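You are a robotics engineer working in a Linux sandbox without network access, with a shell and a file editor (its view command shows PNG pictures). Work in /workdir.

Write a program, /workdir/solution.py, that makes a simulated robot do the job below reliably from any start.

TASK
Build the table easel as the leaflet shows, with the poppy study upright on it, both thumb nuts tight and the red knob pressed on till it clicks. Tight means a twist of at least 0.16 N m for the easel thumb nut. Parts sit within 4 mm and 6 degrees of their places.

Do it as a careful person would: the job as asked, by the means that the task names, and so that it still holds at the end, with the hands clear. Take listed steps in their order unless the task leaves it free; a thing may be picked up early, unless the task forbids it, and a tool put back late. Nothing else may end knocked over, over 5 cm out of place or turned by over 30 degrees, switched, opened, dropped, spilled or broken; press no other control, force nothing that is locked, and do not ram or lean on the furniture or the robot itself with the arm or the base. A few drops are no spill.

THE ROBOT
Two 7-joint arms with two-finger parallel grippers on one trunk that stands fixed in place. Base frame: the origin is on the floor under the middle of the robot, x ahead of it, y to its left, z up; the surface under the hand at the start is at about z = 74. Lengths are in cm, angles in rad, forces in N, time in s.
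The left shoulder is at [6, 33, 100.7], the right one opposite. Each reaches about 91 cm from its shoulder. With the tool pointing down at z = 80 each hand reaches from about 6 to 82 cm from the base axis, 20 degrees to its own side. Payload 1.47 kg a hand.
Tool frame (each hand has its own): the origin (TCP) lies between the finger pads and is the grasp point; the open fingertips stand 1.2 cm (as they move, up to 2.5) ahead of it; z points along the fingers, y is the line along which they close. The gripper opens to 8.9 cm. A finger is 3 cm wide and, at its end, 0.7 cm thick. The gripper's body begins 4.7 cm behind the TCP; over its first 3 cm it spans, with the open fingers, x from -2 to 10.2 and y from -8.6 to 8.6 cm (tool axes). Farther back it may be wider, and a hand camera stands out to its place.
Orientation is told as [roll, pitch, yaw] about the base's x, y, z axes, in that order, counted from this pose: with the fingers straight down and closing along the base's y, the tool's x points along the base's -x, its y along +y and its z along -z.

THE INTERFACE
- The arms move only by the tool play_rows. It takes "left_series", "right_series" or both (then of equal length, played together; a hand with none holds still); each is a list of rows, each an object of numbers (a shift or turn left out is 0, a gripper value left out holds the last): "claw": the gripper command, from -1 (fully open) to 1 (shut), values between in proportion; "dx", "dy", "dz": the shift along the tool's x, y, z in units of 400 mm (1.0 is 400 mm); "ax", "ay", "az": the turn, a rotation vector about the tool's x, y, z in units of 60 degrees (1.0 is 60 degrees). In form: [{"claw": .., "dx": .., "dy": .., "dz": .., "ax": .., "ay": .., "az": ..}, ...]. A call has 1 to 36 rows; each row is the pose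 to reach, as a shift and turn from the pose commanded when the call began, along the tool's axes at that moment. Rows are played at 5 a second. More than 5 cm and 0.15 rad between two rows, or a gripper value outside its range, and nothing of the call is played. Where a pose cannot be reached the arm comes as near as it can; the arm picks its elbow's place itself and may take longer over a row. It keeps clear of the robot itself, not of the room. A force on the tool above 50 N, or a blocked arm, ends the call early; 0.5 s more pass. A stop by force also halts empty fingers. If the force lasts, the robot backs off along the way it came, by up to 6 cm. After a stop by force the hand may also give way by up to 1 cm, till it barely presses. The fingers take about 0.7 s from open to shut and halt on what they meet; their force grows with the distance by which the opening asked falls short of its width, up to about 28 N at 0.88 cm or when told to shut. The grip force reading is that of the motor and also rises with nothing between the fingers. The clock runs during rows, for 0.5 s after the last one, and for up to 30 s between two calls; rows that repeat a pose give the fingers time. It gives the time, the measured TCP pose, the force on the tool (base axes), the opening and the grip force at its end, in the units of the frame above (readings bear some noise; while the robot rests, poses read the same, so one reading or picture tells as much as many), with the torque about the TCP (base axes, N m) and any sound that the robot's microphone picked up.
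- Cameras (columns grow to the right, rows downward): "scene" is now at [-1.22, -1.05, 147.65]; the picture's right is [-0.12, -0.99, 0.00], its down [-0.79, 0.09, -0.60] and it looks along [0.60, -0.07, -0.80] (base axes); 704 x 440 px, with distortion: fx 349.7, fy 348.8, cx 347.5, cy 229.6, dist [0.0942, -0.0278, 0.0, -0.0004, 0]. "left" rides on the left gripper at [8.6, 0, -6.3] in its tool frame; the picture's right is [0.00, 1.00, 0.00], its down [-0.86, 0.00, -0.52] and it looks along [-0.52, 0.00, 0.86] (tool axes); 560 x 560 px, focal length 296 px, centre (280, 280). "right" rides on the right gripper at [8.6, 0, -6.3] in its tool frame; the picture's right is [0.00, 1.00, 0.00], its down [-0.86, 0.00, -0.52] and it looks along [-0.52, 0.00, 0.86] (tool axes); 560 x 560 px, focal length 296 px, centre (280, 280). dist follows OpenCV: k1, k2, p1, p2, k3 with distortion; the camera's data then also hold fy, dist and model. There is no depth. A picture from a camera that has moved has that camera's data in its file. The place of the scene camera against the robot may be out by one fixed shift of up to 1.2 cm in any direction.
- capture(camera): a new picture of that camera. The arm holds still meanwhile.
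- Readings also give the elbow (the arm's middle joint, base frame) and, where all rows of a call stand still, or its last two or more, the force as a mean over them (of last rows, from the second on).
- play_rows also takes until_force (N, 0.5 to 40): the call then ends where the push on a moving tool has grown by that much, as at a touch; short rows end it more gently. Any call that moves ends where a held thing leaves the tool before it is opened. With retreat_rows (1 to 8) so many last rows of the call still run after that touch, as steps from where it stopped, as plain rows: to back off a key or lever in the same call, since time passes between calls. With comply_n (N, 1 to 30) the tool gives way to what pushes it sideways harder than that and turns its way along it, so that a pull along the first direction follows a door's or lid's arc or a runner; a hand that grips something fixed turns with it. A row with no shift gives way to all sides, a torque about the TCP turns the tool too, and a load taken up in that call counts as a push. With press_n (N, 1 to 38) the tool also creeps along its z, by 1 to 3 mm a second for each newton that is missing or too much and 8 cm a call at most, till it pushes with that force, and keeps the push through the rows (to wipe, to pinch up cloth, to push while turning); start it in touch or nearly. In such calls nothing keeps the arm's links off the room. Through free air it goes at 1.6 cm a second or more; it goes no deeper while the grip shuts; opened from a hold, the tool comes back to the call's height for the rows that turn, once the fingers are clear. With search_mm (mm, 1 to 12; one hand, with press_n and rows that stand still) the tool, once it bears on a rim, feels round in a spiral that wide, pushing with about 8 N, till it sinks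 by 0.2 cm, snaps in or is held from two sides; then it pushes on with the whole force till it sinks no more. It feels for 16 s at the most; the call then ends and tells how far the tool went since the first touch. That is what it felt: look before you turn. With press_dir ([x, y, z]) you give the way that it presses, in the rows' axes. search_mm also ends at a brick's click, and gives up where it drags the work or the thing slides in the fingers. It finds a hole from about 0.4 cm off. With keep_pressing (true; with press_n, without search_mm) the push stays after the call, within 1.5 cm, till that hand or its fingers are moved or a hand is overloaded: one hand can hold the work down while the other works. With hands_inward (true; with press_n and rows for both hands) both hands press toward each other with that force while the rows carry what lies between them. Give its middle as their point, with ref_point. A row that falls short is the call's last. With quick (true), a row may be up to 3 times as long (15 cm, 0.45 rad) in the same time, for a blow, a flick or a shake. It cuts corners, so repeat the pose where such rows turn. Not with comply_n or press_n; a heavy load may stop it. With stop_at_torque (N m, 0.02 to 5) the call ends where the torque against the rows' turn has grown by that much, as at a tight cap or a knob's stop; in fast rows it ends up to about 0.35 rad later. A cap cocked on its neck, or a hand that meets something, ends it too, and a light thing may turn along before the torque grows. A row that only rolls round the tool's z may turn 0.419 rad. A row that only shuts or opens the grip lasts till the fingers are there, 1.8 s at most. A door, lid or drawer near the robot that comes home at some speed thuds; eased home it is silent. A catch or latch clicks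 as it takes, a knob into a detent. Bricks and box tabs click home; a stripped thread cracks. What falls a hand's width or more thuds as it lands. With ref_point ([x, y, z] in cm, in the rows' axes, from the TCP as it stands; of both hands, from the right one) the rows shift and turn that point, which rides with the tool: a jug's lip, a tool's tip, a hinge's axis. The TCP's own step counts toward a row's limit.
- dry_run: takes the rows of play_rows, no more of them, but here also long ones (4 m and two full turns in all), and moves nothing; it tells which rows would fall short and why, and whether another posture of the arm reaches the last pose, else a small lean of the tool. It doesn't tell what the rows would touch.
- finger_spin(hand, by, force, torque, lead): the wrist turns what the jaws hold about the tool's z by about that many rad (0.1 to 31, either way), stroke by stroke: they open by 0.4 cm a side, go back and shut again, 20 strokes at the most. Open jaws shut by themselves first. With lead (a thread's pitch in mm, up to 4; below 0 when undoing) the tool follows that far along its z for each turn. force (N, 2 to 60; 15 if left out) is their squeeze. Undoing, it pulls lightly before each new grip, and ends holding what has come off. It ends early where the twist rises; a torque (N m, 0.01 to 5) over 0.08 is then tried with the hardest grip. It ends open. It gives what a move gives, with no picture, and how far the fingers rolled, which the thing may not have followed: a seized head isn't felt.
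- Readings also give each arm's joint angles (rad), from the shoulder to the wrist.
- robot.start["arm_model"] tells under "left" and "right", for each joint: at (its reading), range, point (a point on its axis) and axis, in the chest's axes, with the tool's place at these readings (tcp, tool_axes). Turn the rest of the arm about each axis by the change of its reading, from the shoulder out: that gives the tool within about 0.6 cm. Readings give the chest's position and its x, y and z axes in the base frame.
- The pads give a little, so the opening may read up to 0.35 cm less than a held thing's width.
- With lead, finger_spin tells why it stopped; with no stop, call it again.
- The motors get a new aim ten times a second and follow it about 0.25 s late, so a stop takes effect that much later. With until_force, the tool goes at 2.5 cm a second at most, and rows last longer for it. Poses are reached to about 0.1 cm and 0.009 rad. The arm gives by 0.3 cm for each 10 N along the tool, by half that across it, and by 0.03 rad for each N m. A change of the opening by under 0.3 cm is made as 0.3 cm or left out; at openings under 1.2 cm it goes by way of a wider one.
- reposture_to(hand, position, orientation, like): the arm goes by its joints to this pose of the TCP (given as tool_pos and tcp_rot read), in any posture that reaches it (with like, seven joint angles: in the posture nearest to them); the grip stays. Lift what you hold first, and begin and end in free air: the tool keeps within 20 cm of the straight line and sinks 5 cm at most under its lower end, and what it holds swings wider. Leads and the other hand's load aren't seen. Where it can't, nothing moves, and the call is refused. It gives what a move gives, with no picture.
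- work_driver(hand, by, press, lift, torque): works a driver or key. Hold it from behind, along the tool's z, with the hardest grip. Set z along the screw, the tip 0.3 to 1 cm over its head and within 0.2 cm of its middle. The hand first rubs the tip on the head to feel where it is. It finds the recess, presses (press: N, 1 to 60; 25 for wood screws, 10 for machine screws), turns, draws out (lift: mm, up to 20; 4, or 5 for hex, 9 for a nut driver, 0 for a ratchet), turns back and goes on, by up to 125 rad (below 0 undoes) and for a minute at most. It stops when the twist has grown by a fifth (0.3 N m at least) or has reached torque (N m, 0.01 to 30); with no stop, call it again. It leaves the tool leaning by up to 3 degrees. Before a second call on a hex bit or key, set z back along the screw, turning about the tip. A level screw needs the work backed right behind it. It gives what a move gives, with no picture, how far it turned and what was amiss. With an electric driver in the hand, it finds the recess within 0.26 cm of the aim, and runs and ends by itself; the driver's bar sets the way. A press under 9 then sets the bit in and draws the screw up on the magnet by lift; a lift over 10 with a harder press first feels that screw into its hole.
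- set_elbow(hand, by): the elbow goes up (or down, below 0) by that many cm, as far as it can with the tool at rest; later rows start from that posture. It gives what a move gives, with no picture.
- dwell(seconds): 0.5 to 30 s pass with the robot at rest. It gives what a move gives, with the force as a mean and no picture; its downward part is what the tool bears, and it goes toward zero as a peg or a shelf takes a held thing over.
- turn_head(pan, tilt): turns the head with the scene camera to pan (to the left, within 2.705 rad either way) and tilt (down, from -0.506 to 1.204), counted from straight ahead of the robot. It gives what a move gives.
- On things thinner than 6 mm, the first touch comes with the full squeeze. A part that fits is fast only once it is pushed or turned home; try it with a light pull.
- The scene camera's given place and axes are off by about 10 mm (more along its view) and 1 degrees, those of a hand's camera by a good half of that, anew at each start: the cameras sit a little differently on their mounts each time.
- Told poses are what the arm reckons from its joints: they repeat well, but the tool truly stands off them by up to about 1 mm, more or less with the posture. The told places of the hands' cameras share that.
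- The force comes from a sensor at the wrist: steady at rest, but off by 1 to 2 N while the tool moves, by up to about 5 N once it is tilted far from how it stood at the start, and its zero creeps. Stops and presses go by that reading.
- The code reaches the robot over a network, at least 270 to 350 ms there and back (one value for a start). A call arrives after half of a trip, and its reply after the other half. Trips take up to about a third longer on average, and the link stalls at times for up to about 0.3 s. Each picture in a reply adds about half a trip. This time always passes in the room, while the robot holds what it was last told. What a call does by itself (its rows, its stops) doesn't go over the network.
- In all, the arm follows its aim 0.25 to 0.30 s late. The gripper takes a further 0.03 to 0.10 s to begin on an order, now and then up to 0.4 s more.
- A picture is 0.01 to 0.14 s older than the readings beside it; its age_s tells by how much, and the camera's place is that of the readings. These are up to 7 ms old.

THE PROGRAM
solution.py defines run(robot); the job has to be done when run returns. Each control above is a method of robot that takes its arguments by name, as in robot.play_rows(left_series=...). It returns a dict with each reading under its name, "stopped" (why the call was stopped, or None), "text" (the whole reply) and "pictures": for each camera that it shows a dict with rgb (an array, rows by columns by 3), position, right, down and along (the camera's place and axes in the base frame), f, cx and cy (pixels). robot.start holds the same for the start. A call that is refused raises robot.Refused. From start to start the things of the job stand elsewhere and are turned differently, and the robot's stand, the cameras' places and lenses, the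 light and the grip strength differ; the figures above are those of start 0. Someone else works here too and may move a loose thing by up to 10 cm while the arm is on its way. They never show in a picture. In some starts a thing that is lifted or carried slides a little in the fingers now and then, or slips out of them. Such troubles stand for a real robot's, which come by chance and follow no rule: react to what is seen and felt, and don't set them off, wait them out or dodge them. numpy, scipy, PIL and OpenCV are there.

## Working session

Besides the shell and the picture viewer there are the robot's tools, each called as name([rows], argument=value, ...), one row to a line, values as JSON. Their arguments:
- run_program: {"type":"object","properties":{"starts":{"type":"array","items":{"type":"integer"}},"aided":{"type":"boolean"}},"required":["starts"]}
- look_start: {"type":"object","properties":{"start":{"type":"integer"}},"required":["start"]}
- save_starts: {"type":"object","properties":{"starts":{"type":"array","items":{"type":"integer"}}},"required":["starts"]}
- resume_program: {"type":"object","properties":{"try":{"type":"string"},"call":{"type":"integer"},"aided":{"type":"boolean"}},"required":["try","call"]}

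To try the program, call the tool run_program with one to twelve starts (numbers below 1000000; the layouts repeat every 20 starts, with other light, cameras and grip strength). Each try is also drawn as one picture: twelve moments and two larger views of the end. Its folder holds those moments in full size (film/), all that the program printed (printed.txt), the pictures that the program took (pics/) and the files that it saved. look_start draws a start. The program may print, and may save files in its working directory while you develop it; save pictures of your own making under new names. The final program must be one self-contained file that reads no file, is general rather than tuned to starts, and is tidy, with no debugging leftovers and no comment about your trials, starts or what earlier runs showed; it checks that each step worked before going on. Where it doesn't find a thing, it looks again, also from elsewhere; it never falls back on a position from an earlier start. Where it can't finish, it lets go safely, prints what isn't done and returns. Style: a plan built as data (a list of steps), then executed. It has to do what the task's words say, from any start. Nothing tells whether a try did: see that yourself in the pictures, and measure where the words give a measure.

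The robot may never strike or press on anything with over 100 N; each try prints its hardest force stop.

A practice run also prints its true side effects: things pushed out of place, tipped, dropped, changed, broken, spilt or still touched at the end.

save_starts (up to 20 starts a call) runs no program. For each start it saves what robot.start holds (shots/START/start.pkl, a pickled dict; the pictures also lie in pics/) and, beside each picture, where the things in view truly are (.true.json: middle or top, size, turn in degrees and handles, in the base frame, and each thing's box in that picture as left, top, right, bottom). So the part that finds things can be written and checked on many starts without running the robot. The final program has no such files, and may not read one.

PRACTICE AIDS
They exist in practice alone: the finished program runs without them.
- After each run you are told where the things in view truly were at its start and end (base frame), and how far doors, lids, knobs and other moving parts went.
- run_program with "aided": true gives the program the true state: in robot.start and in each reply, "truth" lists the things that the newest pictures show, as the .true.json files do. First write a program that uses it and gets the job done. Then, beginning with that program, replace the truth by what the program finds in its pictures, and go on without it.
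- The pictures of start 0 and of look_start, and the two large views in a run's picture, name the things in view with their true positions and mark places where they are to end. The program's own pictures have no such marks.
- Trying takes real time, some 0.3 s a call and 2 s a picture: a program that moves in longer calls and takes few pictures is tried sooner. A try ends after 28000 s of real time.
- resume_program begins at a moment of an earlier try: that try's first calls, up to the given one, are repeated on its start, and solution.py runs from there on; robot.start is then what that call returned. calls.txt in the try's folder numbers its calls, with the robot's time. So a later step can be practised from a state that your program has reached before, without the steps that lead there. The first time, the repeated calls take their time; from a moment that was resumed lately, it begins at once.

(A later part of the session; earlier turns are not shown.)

```bash
cd /workdir; cat src/d_vision.py src/e_arm.py
```

```text
# ---------------------------------------------------------------------------- fitting edges

COLOURS = dict(    # lower and upper bounds on View.tint
    table=((-0.9, -0.06, -0.09), (0.5, 0.065, 0.11)),
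    beech=((-0.45, 0.06, 0.05), (0.5, 0.3, 0.32)),
    walnut=((-2.0, 0.08, -0.15), (-0.28, 0.38, 0.22)),
    brass=((-1.5, -0.15, 0.36), (1.0, 0.4, 3.0)),
    red=((-2.0, 0.45, -1.0), (1.0, 3.0, 0.03)),
    clay=((-3.0, 0.38, -0.05), (1.0, 1.2, 0.5)),
    green=((-3.0, -3.0, -0.3), (0.0, -0.16, 0.2)),
    white=((-1.5, -0.15, -1.0), (1.0, 0.1, -0.1)),
    poppy=((-2.0, 0.3, -1.0), (1.0, 3.0, 1.0)),
    dark=((-5.0, -1.0, -1.0), (-0.55, 1.0, 1.0)))


class Guess:
    """A pose, with what is expected of it: a home pose and the covariance of a twist from there."""

    def __init__(self, T=SAME, cm=0.1, rad=0.01):
        self.T = self.nominal = T
        self.doubt(cm, rad)

    def doubt(self, cm, rad, loose=1):
        """Opens the pose to a new fit. In the directions marked loose it is expected where it
        last was, in the others where it nominally belongs."""
        self.home = self.nominal @ from_twist(to_twist(inv(self.nominal) @ self.T) * loose)
        self.cov = np.diag(np.r_[np.ones(3) * cm, np.ones(3) * rad] ** 2)

    def settle(self, loose):
        """Takes it as having moved for good in the directions marked loose."""
        self.nominal = self.nominal @ from_twist(to_twist(inv(self.nominal) @ self.T) * loose)


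def resolve(chain):
    """The product of a chain of poses and guesses, and the frame of each guess in it."""
    T, frames = np.eye(4), []
    for link in chain:
        T = T @ (link.T if isinstance(link, Guess) else link)
        if isinstance(link, Guess):
            frames.append((link, T))
    return T, frames


class View:
    """One picture, with the chain of poses that leads to its camera."""
    MIX = np.float32([[0.33, 0.45, 0.22], [1.3, -1.3, 0.0], [0.45, 0.45, -0.9]])

    def __init__(self, picture, chain, robot):
        self.rgb = np.asarray(picture["rgb"])[..., :3]
        self.chain, self.robot = chain, robot
        self.f = float(picture["f"])
        self.centre = np.array([picture["cx"], picture["cy"]], float) - 0.5
        self.size = np.array(self.rgb.shape[1::-1])
        mixed = cv2.transform(self.rgb.astype(np.float32), self.MIX)
        smooth = cv2.GaussianBlur(mixed, (0, 0), 0.6)
        smooth[..., 1:] = cv2.GaussianBlur(mixed[..., 1:], (0, 0), 1.0)
        light = cv2.blur(smooth[..., 0], (21, 21))[..., None] + 40
        self.slopes = [cv2.Scharr(smooth, cv2.CV_32F, *d) / (32 * light) for d in ((1, 0), (0, 1))]

    @property
    def T(self):
        return resolve(self.chain)[0]

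    def project(self, points):
        local = moved(inv(self.T), points)
        depth = np.maximum(local[..., 2:], 1e-3)
        return self.f * local[..., :2] / depth + self.centre, depth[..., 0]

    def contains(self, pixels, border=4):
        return ((pixels > border) & (pixels < self.size - 1 - border)).all(-1)

    def clear_of(self, boxes):
        """A mask of the pixels that none of the boxes covers."""
        mask = np.ones(self.rgb.shape[:2], np.uint8)
        for corners in moved(inv(self.T), boxes.corners()):
            a, b = corners[corners[:, 2] > 1, None], corners[corners[:, 2] <= 1]
            if len(a):
                cuts = a + (b - a) * (1 - a[..., 2:]) / (b - a)[..., 2:]
                points = np.vstack([a[:, 0], cuts.reshape(-1, 3)])
                pixels = self.f * points[:, :2] / points[:, 2:] + self.centre
                cv2.fillConvexPoly(mask, cv2.convexHull(np.int32(pixels.round())), 0)
        return mask

    def tint(self):
        """Log brightness, red over green and green over blue, against the table nearby."""
        logs = np.log(cv2.GaussianBlur(self.rgb.astype(np.float32), (0, 0), 0.8) + 8)
        tint = cv2.transform(logs, np.float32([[1 / 3] * 3, [1, -1, 0], [0, 1, -1]]))
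        coarse = tint[4::8, 4::8]
        top = 1 - self.clear_of(Boxes.of(((40, -56, TABLE - 1), (86, 40, TABLE))))
        sample = coarse[(top * self.clear_of(self.robot))[4::8, 4::8] & (coarse[..., 2] > 0.12) > 0]
        sample = sample[::1 + len(sample) // 600] if len(sample) else coarse[::3, ::3].reshape(-1, 3)
        kin = np.exp(-(((sample[:, None] - sample) / (0.25, 0.02, 0.03)) ** 2).sum(2) / 2)
        table = sample[kin.sum(1).argmax()]
        for width in (12, 7, 4):
            like = np.exp(-(((coarse - table) / (0.25, 0.025, 0.05)) ** 2).sum(2) / 2)
            table = ((cv2.GaussianBlur(like[..., None] * coarse, (0, 0), width) + 0.01 * table)
                     / (cv2.GaussianBlur(like, (0, 0), width)[..., None] + 0.01))
        return tint - cv2.resize(np.float32(table), tuple(self.size))

    def shows(self, colour):
        return cv2.inRange(self.tint, *COLOURS[colour]) // 255

    def strength(self, pixels, normals, reach):
        """How clear an edge lies at each step along the normals, from -reach to reach."""
        steps = np.arange(-reach, reach + 1, dtype=np.float32)
        grid = pixels[:, None] + steps[:, None] * normals[:, None]
        along = (normals[:, ::-1] * (1, -1))[:, None]
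        grids = [np.float32(grid + k * along) for k in (-1.3, 0, 1.3)]
        gx, gy = (sum(cv2.remap(s, g, None, cv2.INTER_LINEAR) for g in grids) / 3
                  for s in self.slopes)
        nx, ny = np.float32(normals.T)[:, :, None, None]
        across = np.linalg.norm(gx * nx + gy * ny, axis=2)
        return np.maximum(across - 0.5 * np.linalg.norm(gx * ny - gy * nx, axis=2), 0)


class Sighting:
    """The edges of one shape that a view should show, and where the picture has them."""
    STEP = 4.0
    FAINT = 0.02

    def __init__(self, view, shape, chain, blockers=None):
        self.view, self.shape, self.chain = view, shape, chain
        self.blockers = Boxes() if blockers is None else blockers
        self.select()

    def select(self):
        T, eye = resolve(self.chain)[0], self.view.T[:3, 3]
        points, tangents = self.shape.outline(moved(inv(T), eye), self.STEP / self.view.f)
        pixels, depth = self.view.project(moved(T, points))
        keep = np.flatnonzero(self.view.contains(pixels) & (depth > 2))
        keep = keep[~self.blockers.hide(moved(T, points[keep]), eye)]
        self.points, self.tangents = points[keep], tangents[keep]
        self.miss = np.full(len(keep), np.inf)
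        self.trust = np.zeros(len(keep))

    def __len__(self):
        return len(self.points)

    def linearise(self, free):
        """Pixels, edge normals, and how the edges move along those with the free guesses."""
        T, own = resolve(self.chain)
        C, others = resolve(self.view.chain)
        world = moved(T, self.points)
        local = moved(inv(C), world)
        flat = local[:, :2] / local[:, 2:]
        t = self.tangents @ T[:3, :3].T @ C[:3, :3]
        normals = unit(t[:, :2] - flat * t[:, 2:])[:, ::-1] * (1, -1)
        pull = np.column_stack([normals, -(normals * flat).sum(1)]) * self.view.f / local[:, 2:]
        pull = pull @ C[:3, :3].T
        J = np.zeros((len(world), 6 * len(free)))
        for frames, sign in ((own, 1), (others, -1)):
            for guess, F in frames:
                if guess in free:
                    k = 6 * free.index(guess)
                    J[:, k:k + 3] += sign * pull @ F[:3, :3]
                    J[:, k + 3:k + 6] += sign * np.cross(world - F[:3, 3], pull) @ F[:3, :3]
        return self.view.f * flat + self.view.centre, normals, J

    def match(self, reach):
        """Takes for each point the clearest edge nearby."""
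        pixels, normals, _ = self.linearise([])
        g = self.view.strength(pixels, normals, int(np.ceil(reach)) + 1)
        left, mid, right = g[:, :-2], g[:, 1:-1], g[:, 2:]
        steps = np.arange(mid.shape[1]) - mid.shape[1] // 2
        peak = (mid >= left) & (mid > right)
        offset = steps + peak * 0.5 * (right - left) / np.maximum(2 * mid - left - right, 1e-9)
        clear = peak * mid ** 2 / (mid ** 2 + self.FAINT ** 2)
        rows, best = np.arange(len(g)), (clear / (1 + (offset / reach * 1.5) ** 2)).argmax(1)
        self.found = pixels + offset[rows, best, None] * normals
        self.trust = clear[rows, best]
        self.miss = offset[rows, best]

    def support(self):
        """The number of points that lie on an edge of the picture."""
        return float((np.minimum(self.trust / 0.4, 1) * (abs(self.miss) < 1.2)).sum())


def support(sightings):
    """The share of the expected edges that the pictures bear out."""
    return sum(s.support() for s in sightings) / max(sum(len(s) for s in sightings), 12)


def marked(sightings):
    """The share of the shapes' marks that show the colour that they should have."""
    right, count = 0.5, 1
    for s in sightings:
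        T, eye = resolve(s.chain)[0], s.view.T[:3, 3]
        for colour, points, normal in s.shape.marks:
            points = moved(T, points)
            pixels, _ = s.view.project(points)
            keep = (s.view.contains(pixels) & ~s.blockers.hide(points, eye)
                    & (unit(eye - points) @ T[:3, :3] @ normal > 0.2))
            if keep.any():
                columns, rows = np.int32(pixels[keep].round()).T
                right, count = right + s.view.shows(colour)[rows, columns].mean(), count + 1
    return right / count


def search(sightings, guess, cov):
    """Moves a guess to where the edges agree best, anywhere within the covariance."""
    root = np.linalg.cholesky(cov + 1e-12 * np.eye(6))
    tables, slopes = [], []
    parts = [(s, *s.linearise([guess])) for s in sightings if len(s)]
    if not parts:
        return False
    swing = np.percentile(np.linalg.norm(np.vstack([p[3] for p in parts]) @ root, axis=1), 90)
    if swing < 0.8:
        return False
    reach = int(min(3 * swing + 2, 70))
    every = max(1, sum(len(p[0]) for p in parts) // 220)
    for s, pixels, normals, J in parts:
        g = s.view.strength(pixels[::every], normals[::every], reach)
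        tables.append(g ** 2 / (g ** 2 + (1.5 * s.FAINT) ** 2))
        slopes.append(J[::every] @ root)
    table, slope = np.vstack(tables), np.float32(np.vstack(slopes))
    table = np.pad(table - ndimage.uniform_filter1d(table, 9) * 0.5, ((0, 0), (1, 1)))
    first = (np.arange(len(table)) * table.shape[1])[:, None]
    random = np.random.default_rng(0)
    tried, blur = np.vstack([np.zeros(6), random.normal(size=(2500, 6)) * 1.2]), min(swing / 4, 4)
    for _ in range(6):
        soft = ndimage.gaussian_filter1d(table, max(blur, 0.6)).ravel()
        at = np.clip(slope @ np.float32(tried.T) + reach + 1.5, 0, table.shape[1] - 1)
        score = soft[first + at.astype(np.int32)].mean(0)
        score = score / max(score.max(), 1e-6) - 0.008 * (tried ** 2).sum(1)
        best = tried[np.argsort(-score)[:40]]
        stiffness = slope.T @ slope / len(slope) / max(blur, 0.5) ** 2 + 4 * np.eye(6)
        jitter = random.normal(size=(1000, 6)) @ np.linalg.inv(np.linalg.cholesky(stiffness))
        tried, blur = np.vstack([best, np.repeat(best, 25, 0) + 0.6 * jitter]), blur * 0.6
    guess.T = guess.T @ from_twist(root @ best[0])
    return True


def fit(sightings, free, rough=(), reaches=(3.5, 2.5, 1.8)):
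    """Adjusts the free guesses so that the edges meet. Each (guess, covariance) in rough is
    searched for first."""
    prior = np.zeros((6 * len(free),) * 2)
    for k, g in enumerate(free):
        prior[6 * k:6 * k + 6, 6 * k:6 * k + 6] = np.linalg.inv(g.cov + 1e-12 * np.eye(6))
    for guess, cov in rough:
        touched = [s for s in sightings if any(link is guess for link in s.chain + s.view.chain)]
        if search(touched, guess, cov):
            for s in touched:
                s.select()
    sightings = [s for s in sightings if len(s)]
    H = prior
    for reach in reaches:
        for s in sightings:
            s.match(reach)
        for scale in (reach / 2, reach / 3, reach / 3):
            away = np.concatenate([to_twist(inv(g.home) @ g.T) for g in free])
            H, b = prior.copy(), -prior @ away
            for s in sightings:
                pixels, normals, J = s.linearise(free)
                s.miss = ((s.found - pixels) * normals).sum(1)
                weight = 1.5 * s.trust / (1 + (s.miss / scale) ** 2) ** 2
                H += J.T @ (weight[:, None] * J)
                b += J.T @ (weight * s.miss)
            for g, step in zip(free, np.linalg.solve(H, b).reshape(-1, 6)):
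                g.T = g.T @ from_twist(step)
    cov = np.linalg.inv(H)
    for k, g in enumerate(free):
        g.home, g.cov = g.T, cov[6 * k:6 * k + 6, 6 * k:6 * k + 6]


# ---------------------------------------------------------------------------- the arms

class Trouble(Exception):
    """A step did not go as planned."""


class Linkage:
    """The kinematics of one arm, for many postures at once."""
    WRISTS = ((0.0, 1.3), (1.5, 1.0), (-1.5, 1.0), (0.0, -0.7))
    NATURAL = np.array([0.0, 0.0, 0.5, 0.0, 0.12, 0.0, 0.0])
    LEVER = 25.0

    def __init__(self, start, side):
        model = start["arm_model"][side]
        chest = pose(start["chest position"], Rotation.from_matrix(
            np.transpose(start["chest axes"])).as_matrix())
        self.zero = np.array(model["at"], float)
        self.points = moved(chest, model["point"])
        self.axes = unit(model["axis"]) @ chest[:3, :3].T
        self.tool = chest @ pose(model["tcp"], Rotation.from_matrix(
            np.transpose(model["tool_axes"])).as_matrix())
        self.shoulder = self.points[0]
        self.low, self.high = np.transpose(model["range"]) + [[0.1], [-0.1]]
        self.low[3], self.high[3] = 0.35, 2.4
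        self.screws = np.zeros((7, 4, 4))
        self.screws[:, :3, :3] = np.cross(np.eye(3), self.axes[:, None])
        self.screws[:, :3, 3] = np.cross(self.points, self.axes)

    def forward(self, q):
        """Tool poses, and each joint's point and axis."""
        angle = (q - self.zero)[..., None, None]
        steps = (np.eye(4) + np.sin(angle) * self.screws
                 + (1 - np.cos(angle)) * (self.screws @ self.screws))
        for k in range(1, 7):
            steps[:, k] = steps[:, k - 1] @ steps[:, k]
        turned = steps[..., :3, :3]
        return (steps[:, 6] @ self.tool, (turned @ self.points[..., None])[..., 0]
                + steps[..., :3, 3], (turned @ self.axes[..., None])[..., 0])

    def strain(self, q):
        """How awkward the postures are, and the slope of that."""
        over = np.maximum(q - self.high + 0.4, 0) + np.minimum(q - self.low - 0.4, 0)
        flat = np.maximum(0.45 - abs(q[:, 5]), 0)
        slope = 2 * self.NATURAL * q + 8 * over
        slope[:, 5] -= 8 * flat * np.sign(q[:, 5])
        return (self.NATURAL * q ** 2 + 4 * over ** 2).sum(1) + 4 * flat ** 2, slope

    def follow(self, q, goals, rounds=8, relax=0.0):
        """Postures near q that reach the goals, and whether they do."""
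        for k in range(rounds + 1):
            T, points, axes = self.forward(q)
            error = np.hstack([(goals[:, :3, 3] - T[:, :3, 3]) / self.LEVER, Rotation.from_matrix(
                goals[:, :3, :3] @ T[:, :3, :3].transpose(0, 2, 1)).as_rotvec()])
            if k == rounds:
                return q, np.linalg.norm(error, axis=1) < 0.004
            J = np.concatenate([np.cross(axes, T[:, None, :3, 3] - points) / self.LEVER, axes], 2)
            drift = -relax * self.strain(q)[1] * (k < rounds - 4)
            error -= (drift[:, None] @ J)[:, 0]
            step = drift + (J @ np.linalg.solve(J.transpose(0, 2, 1) @ J + 5e-4 * np.eye(6),
                                                error[..., None]))[..., 0]
            q = q + step / np.maximum(abs(step).max(1, keepdims=True) / 0.45, 1)
            if relax and k < rounds // 3:
                q[:, 6] = wrapped(q[:, 6])
                q[:, :6] = np.clip(q[:, :6], self.low[:6], self.high[:6])
            else:
                q = np.clip(q, self.low, self.high)

    def solve(self, goals):
        """Easy postures for the goals: the goals' indices and the postures."""
        wrist = goals[:, :3, 3] - 22 * goals[:, :3, 2] - self.shoulder
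        index = np.repeat(np.flatnonzero(np.linalg.norm(wrist, axis=1) < 74), len(self.WRISTS))
        q = np.tile([0, 0.1, 0, 1.5, 0, 0, 0], (len(index), 1))
        if not len(index):
            return index, q
        q[:, 0] = np.arctan2(wrist[index, 1], wrist[index, 0]) * np.sign(self.axes[0, 2])
        q[:, 4:6] = np.tile(self.WRISTS, (len(index) // len(self.WRISTS), 1))
        T, _, axes = self.forward(q)
        now, wanted = T[:, :3, 0], goals[index, :3, 0]
        q[:, 6] = np.arctan2((np.cross(now, wanted) * axes[:, 6]).sum(1), (now * wanted).sum(1))
        q, reached = self.follow(q, goals[index], 30, relax=0.15)
        return index[reached], q[reached]

    def gaps(self, q, obstacles, enough=3.0):
        """The least gap between the links and the obstacles in each posture."""
        return self.links(q).clearance(obstacles, enough).reshape(-1, 4).min(1)

    def links(self, q):
        """Four boxes for each posture: upper arm, two parts of the forearm, wrist."""
        T, p, axes = self.forward(q)
        back = T[:, :3, 2]
        elbow_end = p[:, 3] + 0.45 * (p[:, 4] - p[:, 3])
        a = np.stack([p[:, 1], p[:, 3], elbow_end, p[:, 5]], 1)
        b = np.stack([p[:, 3], elbow_end, p[:, 5], T[:, :3, 3] - 24.7 * back], 1)
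        along = unit(b - a)
        across = unit(np.cross(axes[:, [3, 3, 3, 5]], along))
        half = np.zeros(a.shape) + [[6.5, 8.5, 6.0], [6.0, 8.5, 5.0], [5.0, 5.5, 3.5], [4.6, 6.0, 4.2]]
        half[..., 2] += np.linalg.norm(b - a, axis=2) / 2
        return Boxes((a + b) / 2, np.stack([across, np.cross(along, across), along], 3), half)


class Arm:
    """One arm with its gripper and camera."""

    def __init__(self, robot, side):
        self.robot, self.side = robot, side
        self.linkage = Linkage(robot.start, side)
        self.mount = Guess(cm=(0.45, 0.45, 0.9), rad=0.01)
        self.load, self.grip = None, None
        self.read(robot.start)
        self.aim = self.tool

    def read(self, reply):
        self.reply = reply
        value = {key.removeprefix(self.side + "_"): v for key, v in reply.items()}
        self.tool = pose(value["tool_pos"],
                         Rotation.from_euler("xyz", value["tcp_rot"]).as_matrix() @ DOWN)
        self.chain = [self.tool]
        self.joints = np.array(value["joint angles"], float)
        self.opening = float(value["opening"])
        self.force = np.array(value["contact_force"], float)

    def command(self, name, **arguments):
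        """Makes a call; tells whether it was taken."""
        try:
            self.read(getattr(self.robot, name)(**arguments))
        except self.robot.Refused as refusal:
            LOG("refused", name, refusal)
            return False
        LOG("  ", self.side, name, self.reply["stopped"], "force", self.force, "opening", self.opening)
        if self.load and "left the tool" in (self.reply["stopped"] or ""):
            self.aim = self.tool
            raise Trouble(f"the {self.load.kind.name} slipped out of the fingers")
        return True

    def play(self, poses, opening=None, **options):
        """Plays the poses as rows; tells whether the last one was reached."""
        for first in range(0, len(poses), 36):
            rows = []
            for T in poses[first:first + 36]:
                twist = to_twist(inv(self.aim) @ T) / np.repeat([40, PI / 3], 3)
                rows.append(dict(zip(("dx", "dy", "dz", "ax", "ay", "az"), map(float, twist))))
                if opening is not None:
                    rows[-1]["claw"] = float(np.clip(1 - 2 * opening / WIDE_OPEN, -1, 1))
            if not self.command("play_rows", **{f"{self.side}_series": rows}, **options):
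                raise Trouble(f"a move of the {self.side} arm was refused")
            distance, angle = gap(T, self.tool)
            self.aim = self.tool if self.reply["stopped"] or distance > 0.17 or angle > 0.015 else T
            if self.reply["stopped"] or distance > 0.6 or angle > 0.04:
                return False
        return True

    def path(self, *goals, step=3.5, start=None):
        poses = [self.aim if start is None else start]
        for goal in goals:
            distance, angle = gap(poses[-1], goal)
            n = int(max(distance / step, angle / 0.11)) + 1
            poses += between(poses[-1], goal, np.arange(1, n + 1) / n)
        return poses[1:]

    def move(self, *goals, step=3.5, opening=None, **options):
        return self.play(self.path(*goals, step=step), opening, **options)

    def press(self, poses, way, force, **options):
        """Plays rows while the tool presses along a way."""
        self.play(poses, press_n=force, press_dir=(way @ self.aim[:3, :3]).tolist(), **options)
        self.aim = self.tool

    def set_fingers(self, opening):
        if abs(opening - self.opening) > 0.25:
            self.play([self.aim], opening)

    def swing(self, q, goal=None):
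        """Goes straight by the joints to a posture. A swing that is refused is made in two
        halves, or as rows if it is short."""
        tools = self.linkage.forward(np.linspace(self.joints, q, 9))[0]
        goal = tools[-1] if goal is None else goal
        angles = Rotation.from_matrix(goal[:3, :3] @ DOWN).as_euler("xyz")
        if self.command("reposture_to", hand=self.side, position=goal[:3, 3].tolist(),
                        orientation=angles.tolist(), like=q.tolist()):
            self.aim = goal
        elif abs(q - self.joints).max() > 0.45:
            self.swing((self.joints + q) / 2)
            self.swing(q, goal)
        else:
            self.move(*tools[2:-1:2], goal)
        if self.reply["stopped"] or gap(goal, self.tool)[0] > 1.0:
            self.aim = self.tool
            raise Trouble(f"the {self.side} arm was stopped on its way")

    def holds(self):
        """Whether the fingers are still as far apart as their load is wide."""
        return self.opening > self.grip.width - 0.5

    def hand(self, opening=None):
        """The gripper and what it holds, in the tool frame."""
        boxes = hand_boxes(self.opening if opening is None else opening)
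        if self.load:
            boxes += self.load.shape.hull.at(self.load.local)
        return boxes

    def boxes(self):
        return self.linkage.links(self.joints[None]) + self.hand().at(self.tool)

    def capture(self, other):
        """A picture. The other arm may stand in it."""
        picture = self.robot.capture(camera=self.side)["pictures"][self.side]
        axes = np.column_stack([picture[key] for key in ("right", "down", "along")])
        tool = pose(picture["position"], Rotation.from_matrix(axes).as_matrix()) @ inv(CAMERA)
        self.chain = [tool, Guess(cm=0.08, rad=0.003)]
        robot = hand_boxes(self.opening)[:-3].grown(0.1).at(tool)
        robot += other.linkage.links(other.joints[None])
        robot += hand_boxes(other.opening).grown(0.15).at(other.tool)
        return View(picture, self.chain + [CAMERA, self.mount], robot)
```

```bash
cd /workdir; cat src/f_parts.py src/g_scene.py
```

```text
# ---------------------------------------------------------------------------- the parts

def base_shape():
    arc = [(11.5, 7.55), (11.37, 7.87), (11.05, 8.0)]
    half = arc + [(-x, y) for x, y in arc[::-1]]
    shape = Shape().prism(half + [(-x, -y) for x, y in half], "z", 0, 2.8, ends=(False, True))
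    for x in (-7.5, 7.5):
        shape.window(x, 2, 2.8, 0.84, 0.84).window(x, 5.05, 2.8, 0.54, 1.84)
    shape.ring((-7, -5, 2.8), Z, 2.27, hole=True).ring((7, -5, 2.8), Z, 1.87, hole=True)
    return shape.window(0, 2, 2.8, 1.04, 0.54).solid((-11.5, -8, 0), (11.5, 8, 2.8))


def upright_shape():
    shape = Shape().block((-0.8, -0.8, 0), (0.8, 0.8, 17.3)).rod(0.27, 17.3, 19.7, ends=(False, True))
    for side in (-Y, Y):
        shape.ring(0.8 * side + 5.6 * Z, side, 0.44, hole=True).mark("dark", side, 0.8 * side + 5.6 * Z)
    for side in (-X, X, -Y, Y):
        shape.mark("white", side, 18.2 * Z, 18.7 * Z, 19.2 * Z)
    return shape


def mast_shape():
    shape = Shape().block((-1, -0.5, 0), (1, 0.5, 23.6)).rod(0.3, 23.6, 24.4, ends=(False, True))
    for side in (-Y, Y):
        shape.mark("beech", side, 0.2 * side + 24.05 * Z)
    return shape


def study_shape():
    shape = Shape().block((-6.2, -0.25, 0), (6.2, 0.25, 13.8))
    return shape.mark("poppy", -Y, (-2, -0.25, 10), (-1, -0.25, 9), (2.5, -0.25, 7))


def brace_shape():
    outline = [(-1.55, 0), (2, 0), (2, 2.4), (-1, 4.8), (-2, 4.8), (-2, 2.05), (-1.55, 2.05)]
    shape = Shape().prism(outline, "x", -0.5, 0.5)
    shape.solid((-0.5, -1.55, 0), (0.5, 2, 2.4)).solid((-0.5, -2, 2.05), (0.5, -1, 4.8))
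    slope = Boxes.of(((-0.5, 0, -1.8), (0.5, 3.84, 0))).at(shift(0, -1, 4.8) @ turn(X, -0.6747))
    shape.hull += slope
    shape.core += slope.grown(-0.04)
    return shape


def ledge_shape():
    outline = [(-2.55, 0), (2.55, 0), (2.55, 1.4), (-0.75, 1.4), (-0.75, 2.2), (-1.25, 2.2),
               (-1.25, 1.4), (-2.05, 1.4), (-2.05, 2.2), (-2.55, 2.2)]
    shape = Shape().prism(outline, "x", -10, 10).solid((-10, -2.55, 0), (10, 2.55, 1.4))
    shape.solid((-10, -2.55, 1.3), (10, -2.05, 2.2)).solid((-10, -1.25, 1.3), (10, -0.75, 2.2))
    for z, side in ((0, -1), (1.4, 1)):
        for x, half in ((-7.5, (0.88, 0.88)), (0, (1.09, 0.59)), (7.5, (0.88, 0.88))):
            shape.window(x, 0.95, z, *half, side)
    return shape


def rail_shape():
    shape = Shape().block((-9.2, -1.2, 0), (9.2, 1.2, 1.2))
    for z, side in ((0, -1), (1.2, 1)):
        shape.window(0, 0, z, 1.09, 0.59, side)
        shape.ring((-7.5, 0, z), side * Z, 0.38, hole=True).ring((7.5, 0, z), side * Z, 0.38, hole=True)
    return shape


def clamp_shape():
    outline = [(-1.85, 0), (-1.3, 0), (-1.3, 0.6), (1.15, 0.6), (1.15, 0), (1.85, 0), (1.85, 1.8),
               (-1.85, 1.8)]
    shape = Shape().prism(outline, "x", -2.6, 2.6).solid((-2.6, -1.85, 0.6), (2.6, 1.85, 1.8))
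    shape.solid((-2.6, -1.85, 0), (2.6, -1.3, 0.7)).solid((-2.6, 1.15, 0), (2.6, 1.85, 0.7))
    shape.mark("dark", Z, (0, 0.6, 1.8)).mark("beech", Z, (0, -0.6, 1.8))
    return shape.window(0, 0.5, 1.8, 1.06, 0.56).window(0, 0.5, 0.6, 1.06, 0.56, -1)


def disc_shape(radius, height, bore):
    shape = Shape().rod(radius, 0, height)
    for side, level in ((-Z, 0 * Z), (Z, height * Z)):
        shape.ring(level, side, bore, hole=True)
    return shape


def cup_shape(radius, height, inner):
    return Shape().rod(radius, 0, height).ring((0, 0, height), Z, inner, hole=True)


def knob_shape():
    shape = Shape().rod(0.87, 0, 0.75, ends=(True, False)).rod(1.08, 1.3, 1.7, ends=(False, False))
    shape.ring((0, 0, 1.7), Z, 1.08, faces=((0.75, 0.66), (0, 1)))
    shape.ring((0, 0, 1.3), -Z, 1.08, faces=((0.4, 0.9), (0, 1)))
    shape.ring((0, 0, 2.3), Z, 0.45, faces=((1, 0), (0.75, 0.66)))
    return shape.solid((-0.55, -0.55, 0), (0.55, 0.55, 2.1))


def pin_shape():
    shape = Shape().rod(0.4, -2.52, 2.52, axis=Y)
    return shape.ring(2.6 * Y, Y, 0.32, hole=True).ring(-2.6 * Y, -Y, 0.32, hole=True)


def tray_shape():
    shape = Shape().block((-7.4, -3, 0), (7.4, 3, 0.6))
    for x in (-5.7, -1.9):
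        shape.solid((x - 0.7, -0.55, 0.6), (x + 0.7, 2.3, 1.6))
    for x in (1.9, 5.7):
        shape.block((x - 0.5, -2, 0.6), (x + 0.5, 2, 1.5))
    return shape


def leaflet_shape():
    slope = shift(0, 0, 0.5) @ turn(X, -0.495)
    shape = Shape().line((-21, 0, 0.5), (21, 0, 0.5), -Y, -Y)
    for x in (-21, 21):
        shape.line((x, 0, 0.5), moved(slope, (x, 0, 20)), Z - Y, Z - Y)
    shape.hull = Boxes.of(((-21.2, 0, 0), (21.2, 2, 31))).at(slope) + Boxes.of(((-21.2, 0, 0), (21.2, 15, 1)))
    shape.core = shape.hull.grown(-0.4)
    return shape


@dataclass(eq=False)
class Grip:
    """The tool's pose in a part's frame, the part's width there, and how unwelcome the grip is."""
    T: np.ndarray
    width: float
    cost: float
    play: float = 0.7


def grips(points, pointing, cameras, width, leans, cost=0.0, play=0.7, corner=False):
    """Grips whose fingertips reach as deep as a point, with the camera on one of the given sides.

    leans maps each lean about the line of closing to its cost; below 0 the hand leans toward the
    camera. With corner, a leaning fingertip has its leading corner near the point.
    """
    found = []
    for point, camera, (lean, extra) in itertools.product(points, cameras, leans.items()):
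        square = pose(point, np.column_stack([camera, np.cross(pointing, camera), pointing]))
        tip = shift(corner * 0.7 * np.sign(lean), 0, -TIP_CORNER * abs(np.sin(lean)))
        T = square @ tip @ turn(Y, lean) @ shift(0, 0, -finger_reach(width))
        found.append(Grip(T, width, cost + extra, play))
    return found


@dataclass(eq=False)
class Kind:
    """A sort of thing: its look, its grips, the ways in which it can lie (the usual one first),
    and either the turns that change nothing about it or the axis about which it is round."""
    name: str
    shape: Shape
    colour: str
    grips: list = ()
    lies: tuple = (SAME,)
    turns: tuple = (SAME,)
    axis: np.ndarray = None

    def __post_init__(self):
        self.rests = []
        for T in self.lies:
            corners = self.shape.body.at(T).corners().reshape(-1, 3)
            middle = (corners.min(0) + corners.max(0)) / 2
            self.rests.append(shift(-middle[0], -middle[1], -corners[:, 2].min()) @ T)
        if self.axis is not None:
            self.turns = [T @ turn(self.axis, k * PI / 8) for T in self.turns for k in range(16)]


HALF_TURN = (SAME, turn(Z, PI))
ON_BACK, ON_SIDE, OVER = turn(X, -PI / 2), turn(Y, PI / 2), turn(Y, PI)
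FAR = {0.55: 6, 0.8: 6.5, 1.0: 7}    # leans that serve only to fetch a thing from far off
CUPS = {0.35: 0, 0.6: 0.3, -0.35: 0.5, 0: 0.5, -0.6: 0.8, 0.85: 0.8, -0.85: 1.2}
POSTS = {-0.26: 0, -0.1: 0.6, -0.45: 1.0}

KINDS = {kind.name: kind for kind in (
    Kind("base", base_shape(), "beech", (
        grips([(-7, -7.3, 1.5)], -Z, (X, -X), 1.4, {0: 0, 0.25: 1}, play=1.1)
        + grips([(-10.05, -5, 1.5)], -Z, (Y, -Y), 2.9, {0: 0, 0.25: 1}, play=1.1)
        + grips([(9.77, 5.05, 1.5), (-9.77, 5.05, 1.5)], -Z, (Y, -Y), 3.46, {0: 1.5}, play=0.21))),
    Kind("leaflet", leaflet_shape(), "white"),
    Kind("tray", tray_shape(), "walnut"),
    Kind("stand", Shape().block((-6.9, -3, 0), (6.9, 3, 3.3)), "walnut"),
    Kind("study", study_shape(), "white",
         grips([(-3.5, 0, 12.1), (3.5, 0, 12.1)], -Z, (X, -X), 0.5, {0: 0, 0.3: 0.4, -0.3: 0.6}),
         (ON_BACK,)),
    Kind("ledge", ledge_shape(), "beech", (
        grips([(x, -1.65, 1.52) for x in (-2, 0, 2)], -Z, (X, -X), 1.8, {0: 0}, play=0.45)
        + grips([(x, 0, 0.2) for x in (-3, 0, 3)], -Z, (X, -X), 5.1, {0: 1, 0.3: 1.5, -0.3: 1.5})
        + grips([(0, 0, 2.0)], Z, (X, -X), 5.1, {0: 6}))),
    Kind("rail", rail_shape(), "beech",
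         grips([(-3.75, 0, 0.2), (3.75, 0, 0.2)], -Z, (X,), 2.4, {0: 0, 0.25: 0.5, -0.25: 0.7}),
         turns=HALF_TURN + tuple(shift(0, 0, 1.2) @ OVER @ T for T in HALF_TURN)),
    Kind("upright", upright_shape(), "beech", (
        grips([(0, 0.6, 9), (0, 0.6, 11)], Y, (Z,), 1.6, POSTS)
        + grips([(0.6, 0, 9)], X, (Z,), 1.6, POSTS, cost=1)
        + grips([(0, 0.6, 9)], Y, (Z, -Z), 1.6, {0: 6, 0.5: 6.5})),
        (ON_BACK, ON_SIDE @ ON_BACK), HALF_TURN),
    Kind("mast", mast_shape(), "walnut", (
        grips([(0, 0.35, 11.5), (0, 0.35, 13.5)], Y, (Z,), 2.0, POSTS)
        + grips([(0, 0.35, 12)], Y, (Z, -Z), 2.0, {0: 6, 0.4: 6.5})), (ON_BACK,), HALF_TURN),
    Kind("clamp", clamp_shape(), "beech", (
        grips([(0, 0, 0.75)], -Z, (Y, -Y), 5.2, {0: 0.3, 0.3: 0.8, -0.3: 0.8})
        + grips([(0, 0, 0.2)], -Z, (X, -X), 3.7, {0: 0, 0.3: 0.5, -0.3: 0.5, **FAR})
        + grips([(0, 0, 0.2)], -Z, (Y, -Y), 5.2, FAR))),
    Kind("brace", brace_shape(), "walnut", (
        grips([(0, -0.1, 2.3)], -Z, (Y,), 1.0, {-0.46: 0, -0.62: 0.4})
        + grips([(0, -0.1, 2.3)], -Z, (-Y,), 1.0, {0.46: 1.5, 0.7: 0.8})
        + grips([(0, 0, 1.5)], -Z, (Y, -Y), 1.0, {0: 6, **FAR})),
        (SAME, ON_SIDE, inv(ON_SIDE))),
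    Kind("pot", cup_shape(2.18, 5.0, 1.94), "clay", grips([(0, 0, 2.3)], -Z, (X,), 4.4, CUPS),
         (SAME, ON_BACK), axis=Z),
    Kind("beaker", cup_shape(1.77, 6.2, 1.53), "green", grips([(0, 0, 2.6)], -Z, (X,), 3.6, CUPS),
         (SAME, ON_BACK), axis=Z),
    Kind("knob", knob_shape(), "red",
         grips([(0, 0, 0.7)], -Z, (X,), 2.2, {0: 0}, corner=True)
         + grips([(0, 0, 0.3)], -Z, (X,), 2.2, FAR, corner=True), axis=Z),
    Kind("nut", disc_shape(1.16, 1.3, 0.3), "brass",
         grips([(0, 0, 0.25)], -Z, (X,), 2.35, {0: 0, **FAR}, corner=True),
         turns=(SAME, shift(0, 0, 1.3) @ OVER), axis=Z),
    Kind("washer", disc_shape(1.0, 0.3, 0.34), "white",
         grips([(0, 0, -0.2)], -Z, (X,), 2.0, {0: 0}, play=0.4)
         + grips([(0, 0, 0.08)], -Z, (X,), 2.0, {0: 3}, play=0.4), axis=Z),
    Kind("pin", pin_shape(), "brass",
         grips([(0, -2.35, -1.25)], -Z, (-Y,), 0.8, {-0.44: 0}, play=0.5)
         + grips([(0, -2.6, -1.1)], -Z, (-Y,), 0.8, {-0.2: 0.6, 0: 1.2}, play=0.5)
         + grips([(0, -2.6, -0.32)], -Z, (-Y,), 0.8, {0: 3}, play=0.5),
         turns=HALF_TURN, axis=Y))}


# ---------------------------------------------------------------------------- the scene

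class Chart:
    """Pictures laid onto a level plane over the table: rows along x, columns along y."""
    CELL, ORIGIN, SIZE = 0.3, np.array([12.0, -78.0]), (340, 430)

    def __init__(self, views, colour, height, known):
        to_world = np.array([[0, self.CELL, self.ORIGIN[0]], [self.CELL, 0, self.ORIGIN[1]],
                             [0, 0, TABLE + height], [0, 0, 1]])
        total = np.zeros(self.SIZE + (2,), np.float32)
        for view in views:
            clear = view.clear_of(view.robot + known)
            lens = np.array([[view.f, 0, view.centre[0]], [0, view.f, view.centre[1]], [0, 0, 1]])
            total += cv2.warpPerspective(
                np.float32(np.dstack([view.shows(colour) * clear, clear])),
                lens @ inv(view.T)[:3] @ to_world, self.SIZE[::-1],
                flags=cv2.INTER_LINEAR | cv2.WARP_INVERSE_MAP)
        self.seen = total[..., 1] > 0.5
        self.share = total[..., 0] / (total[..., 1] + 0.2)

    @classmethod
    def cells(cls, points):
        return np.int32(np.round((np.asarray(points)[..., :2] - cls.ORIGIN) / cls.CELL))

    @classmethod
    def stamp(cls, boxes, reach):
        """The boxes' footprint, in a square of cells about the origin."""
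        mask = np.zeros((2 * reach + 1,) * 2, np.uint8)
        for corners in boxes.corners():
            points = np.int32(np.round((corners[:, 1::-1] / cls.CELL + reach) * 8))
            cv2.fillConvexPoly(mask, cv2.convexHull(points), 1, shift=3)
        return mask

    def matches(self, boxes, turn_of_symmetry, allowed, count):
        """The likeliest poses of a footprint that has this colour inside and another round it."""
        radius = np.linalg.norm(boxes.corners()[..., :2], axis=2).max()
        yaws = np.arange(0, turn_of_symmetry, max(min(0.9 / radius, 0.26), 0.08))
        scores, stamps = [], [self.stamp(boxes.at(turn(Z, yaw)), int(radius / self.CELL) + 6)
                              for yaw in yaws]
        for inside in stamps:
            rim = (cv2.dilate(inside, np.ones((9, 9))) - cv2.dilate(inside, np.ones((3, 3))))
            scores.append(cv2.filter2D(self.share, -1, np.float32(inside / inside.sum()
                                                                  - rim / rim.sum())))
        best, which = np.max(scores, 0) * allowed, np.argmax(scores, 0)
        found = []
        while len(found) < count and best.max() > max([0.2] + [0.6 * f[1] for f in found]):
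            cell = np.unravel_index(best.argmax(), best.shape)
            x, y = self.ORIGIN + self.CELL * np.array(cell)
            found.append((shift(x, y, TABLE) @ turn(Z, yaws[which[cell]]), best[cell]))
            taken = np.argwhere(ndimage.binary_dilation(stamps[which[cell]], iterations=4))
            taken = np.clip(taken + cell - len(stamps[0]) // 2, 0, np.array(self.SIZE) - 1)
            best[tuple(taken.T)] = 0
        return found


class Thing:
    """One thing. Its guess is the pose of a pivot on its carrier (a hand, the base or, with
    None, the room), and the offset leads from that pivot to the thing's own frame."""

    def __init__(self, kind):
        self.kind, self.shape = kind, kind.shape
        self.carrier, self.guess, self.offset = None, None, SAME
        self.seat = None

    @property
    def chain(self):
        return (self.carrier.chain if self.carrier else []) + [self.guess, self.offset]

    @property
    def local(self):
        return self.guess.T @ self.offset

    @property
    def T(self):
        return resolve(self.chain)[0]

    def set(self, local, carrier=None, pivot=None):
        """Without a pivot it gets a level one under its middle."""
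        if pivot is None:
            boxes = self.shape.body.at(local)
            foot = (boxes.middle - boxes.extent())[:, 2].min()
            pivot = shift(*boxes.middle[0, :2], foot)
        self.carrier, self.guess, self.offset = carrier, Guess(pivot), inv(pivot) @ local

    def doubt(self, wide=1.0):
        """Opens the guess to a new fit, as far as the thing can have moved where it is."""
        if isinstance(self.carrier, Arm):
            self.guess.doubt((0.1 * wide, 0.07, 0.08 * wide), (0.012, 0.012 * wide, 0.012), 0)
        elif self.carrier:
            self.guess.doubt((0.05 * wide, 0.05 * wide, 0.08 * wide), 0.022, 0.8)
        else:
            swing = min(0.2 / self.shape.body.half[0].max(), 0.08)
            self.guess.doubt((0.15 * wide, 0.15 * wide, 0.04), (0.003, 0.003, swing * wide),
                             (1, 1, 0, 0, 0, 1))


class Scene:
    """What is known about the table and the things on it."""
    STOCK = ("base", "leaflet", "stand", "study", "tray", "pin", "pin", "washer", "washer", "ledge",
             "rail", "upright", "upright", "mast", "clamp", "brace", "brace", "pot", "beaker",
             "knob", "nut", "nut")
    RIDERS = dict(stand=[("study", shift(0, 0, 0.6))],
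                  tray=[("pin", shift(-5.7, 0, 2)), ("pin", shift(-1.9, 0, 2)),
                        ("washer", shift(1.9, 0, 1.5)), ("washer", shift(5.7, 0, 1.5))])

    def __init__(self):
        self.things = [Thing(KINDS[name]) for name in self.STOCK]
        self.base = self.things[0]
        self.top = np.ones(Chart.SIZE, bool)
        self.bare = np.zeros(Chart.SIZE, bool)
        self.near_edge = 15.0

    def room(self):
        """The table, the wall behind it, the clutter on its far left and the side wall."""
        edge = self.near_edge
        return Boxes.of(((edge - 1, -78, 60), (120, 130, TABLE)),
                        ((edge + 70, -99, 60), (130, 130, 200)),
                        ((edge + 35, 50, 60), (120, 130, 102)), ((-50, -140, 60), (130, -90, 200)))

    def loose(self):
        """The parts that are not yet built in."""
        return [t for t in self.known() if t.kind.grips and t is not self.base and not t.carrier]

    def movable(self):
        """The loose parts that need no holder to stand in."""
        return [t for t in self.loose() if t.kind.name not in ("study", "pin", "washer")]

    def riders(self):
        return [t for t in self.things if t.carrier is self.base]

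    def every(self, name):
        return [t for t in self.things if t.kind.name == name]

    def known(self, without=()):
        return [t for t in self.things if t.guess and t not in without
                and (self.base.guess or t.carrier is not self.base)]

    def boxes(self, without=(), which="hull"):
        return Boxes.join(getattr(t.shape, which).at(t.T) for t in self.known(without))

    def sightings(self, thing, views):
        cores = self.boxes([thing], "core")
        return [Sighting(view, thing.shape, thing.chain, view.robot + cores) for view in views]

    def measure(self, views, things, wide=1.0, untouched=False):
        """Fits the things to the views, the first within wider bounds; tells for each the share
        of its edges that were found. With two views the hands' poses are adjusted as well.
        What the last look told of built-in parts still counts if they are untouched since."""
        for thing in things:
            if untouched and thing.carrier is self.base:
                thing.guess.cov = 2 * thing.guess.cov + Guess(cm=0.01, rad=0.001).cov
            else:
                thing.doubt(wide if thing is things[0] else 1.0)
        drifts = [view.chain[1] for view in views] if len(views) > 1 else []
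        seen = [self.sightings(thing, views) for thing in things]
        rough = [(g, 4 * g.cov) for g in drifts] + [(t.guess, t.guess.cov) for t in things[::-1]]
        fit(sum(seen, []), [t.guess for t in things] + drifts, rough)
        LOG("measured", [(t.kind.name, [len(x) for x in s], round(support(s), 2)) for t, s in zip(things, seen)], SHOW(views, sum(seen, [])))
        return [support(s) for s in seen]

    def chart_table(self, views):
        """Finds the table top and the room on it that nothing unknown takes up."""
        chart = Chart(views, "table", 0, self.boxes().grown(0.5))
        bare = chart.share > 0.35
        rows = np.flatnonzero(bare.sum(1) > 0.5 * chart.seen.sum(1) + 20)
        self.near_edge = Chart.ORIGIN[0] + Chart.CELL * rows[0]
        depth = slice(rows[0], rows[0] + int(70 / Chart.CELL))
        columns = np.flatnonzero(bare[depth].sum(0) > 0.4 * chart.seen[depth].sum(0) + 10)
        self.top = np.zeros(Chart.SIZE, bool)
        self.top[depth, columns[0]:columns[-1] + 1] = True
        self.bare = self.top & ndimage.binary_closing(bare | ~chart.seen, iterations=2)

    def candidates(self, kind, rest, views):
        """Rough level poses of a kind of thing, each with its likeness, among no known things."""
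        if kind.name == "leaflet":
            x, y = np.indices(Chart.SIZE) * Chart.CELL + Chart.ORIGIN[:, None, None]
            behind = (abs(x - self.base.T[0, 3] - 16) < 12) & (abs(y - self.base.T[1, 3]) < 20)
            askew = turn(Z, -PI / 2 - 0.3)
            foot = Boxes.of(((-21, 0, 0), (21, 3, 1))).at(askew)
            return [(T @ askew @ inv(rest), 1.0) for T, _ in
                    Chart(views, kind.colour, 0, Boxes()).matches(foot, 0.61, behind, 1)]
        boxes = kind.shape.body.at(rest)
        height = (boxes.middle + boxes.extent())[:, 2].max()
        chart = Chart(views, kind.colour, 0.6 * height, self.boxes().grown(0.3))
        if kind.axis is not None and abs(rest[2, :3] @ kind.axis) > 0.9:
            return chart.matches(boxes, 0.01, self.top, 3)
        spins = 2 if boxes.extent()[:, :2].max() > 2.4 else 8
        return [(T @ turn(Z, 2 * PI * k / spins), likeness)
                for T, likeness in chart.matches(boxes, PI, self.top, 3) for k in range(spins)]

    def find(self, thing, views, ways=1):
        """Looks for a thing all over the table, lying in one of its first so many ways."""
        kind, best = thing.kind, (0.95, None, SAME)
        thing.guess, thing.carrier = None, None
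        cores = self.boxes(which="core")
        group = [(kind.shape, SAME)] + [(KINDS[name].shape, offset)
                                        for name, offset in self.RIDERS.get(kind.name, [])]
        for rest in kind.rests[:ways]:
            size = kind.shape.body.at(rest).extent().max(0)[:2]
            for T, likeness in self.candidates(kind, rest, views):
                guess = Guess(T, (*(0.4 + 0.03 * size), 0.02),
                              (0.002, 0.002, min(0.5 / size.max(), 0.2)))
                seen = [Sighting(view, shape, [guess, rest @ offset], view.robot + cores)
                        for view in views for shape, offset in group]
                fit(seen, [guess], [(guess, guess.cov)])
                score = support(seen) + 0.6 * likeness + 0.4 * (marked(seen) - 0.5)
                LOG("     ", kind.name, T[:2, 3], round(np.degrees(yaw_of(T))), likeness, support(seen), marked(seen))
                best = max(best, (score, guess, rest), key=lambda entry: entry[0])
        _, thing.guess, thing.offset = best
        return thing.guess is not None

    def calibrate(self, views):
        """Finds the base and, from its several views, how the cameras sit on the hands."""
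        mounts = list({view.chain[-1]: None for view in views})
        start, best = [(m.T, m.cov) for m in mounts], (0.75, None, None)
        wide, self.base.guess = Guess(cm=0.9, rad=(0.012, 0.012, 0.04)).cov, None
        for T, _ in self.candidates(self.base.kind, SAME, views)[:2]:
            for mount, (M, cov) in zip(mounts, start):
                mount.T, mount.home, mount.cov = M, M, cov
            self.base.guess = Guess(T, (1, 1, 0.02), (0.001, 0.001, 0.06))
            seen = [s for s in self.sightings(self.base, views) if len(s) > 40]
            slack = [Guess(cm=0.06, rad=0.002) for _ in seen]
            for s, guess in zip(seen, slack):
                s.chain = s.chain + [guess]
            fit(seen, [self.base.guess] + mounts + slack, [(guess, wide) for guess in slack])
            LOG("base", support(seen), [round(support([s]), 2) for s in seen])
            best = max(best, (support(seen), self.base.guess, [m.T for m in mounts]),
                       key=lambda entry: entry[0])
        _, self.base.guess, fitted = best
        for k, mount in enumerate(mounts):
            mount.T, mount.cov = (fitted[k], start[k][1] / 9) if fitted else start[k]
            mount.home = mount.T
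        return fitted is not None

    def refine(self, views):
        """Adjusts the cameras and the larger wooden things to each other."""
        things = [t for t in self.known() if t.kind.colour in ("beech", "walnut")]
        for thing in things:
            thing.guess.doubt((0.2, 0.2, 0.01), (0.001, 0.001, 0.02))
        links = {link: None for view in views for link in view.chain if isinstance(link, Guess)}
        fit([s for t in things for s in self.sightings(t, views)],
            [t.guess for t in things] + list(links), reaches=(2.5, 1.8))

    def take_stock(self, views):
        """Looks for every thing whose place is not known."""
        for thing in self.things:
            if not thing.guess and self.find(thing, views):
                for name, offset in self.RIDERS.get(thing.kind.name, []):
                    next(t for t in self.every(name) if not t.guess).set(thing.T @ offset)
```

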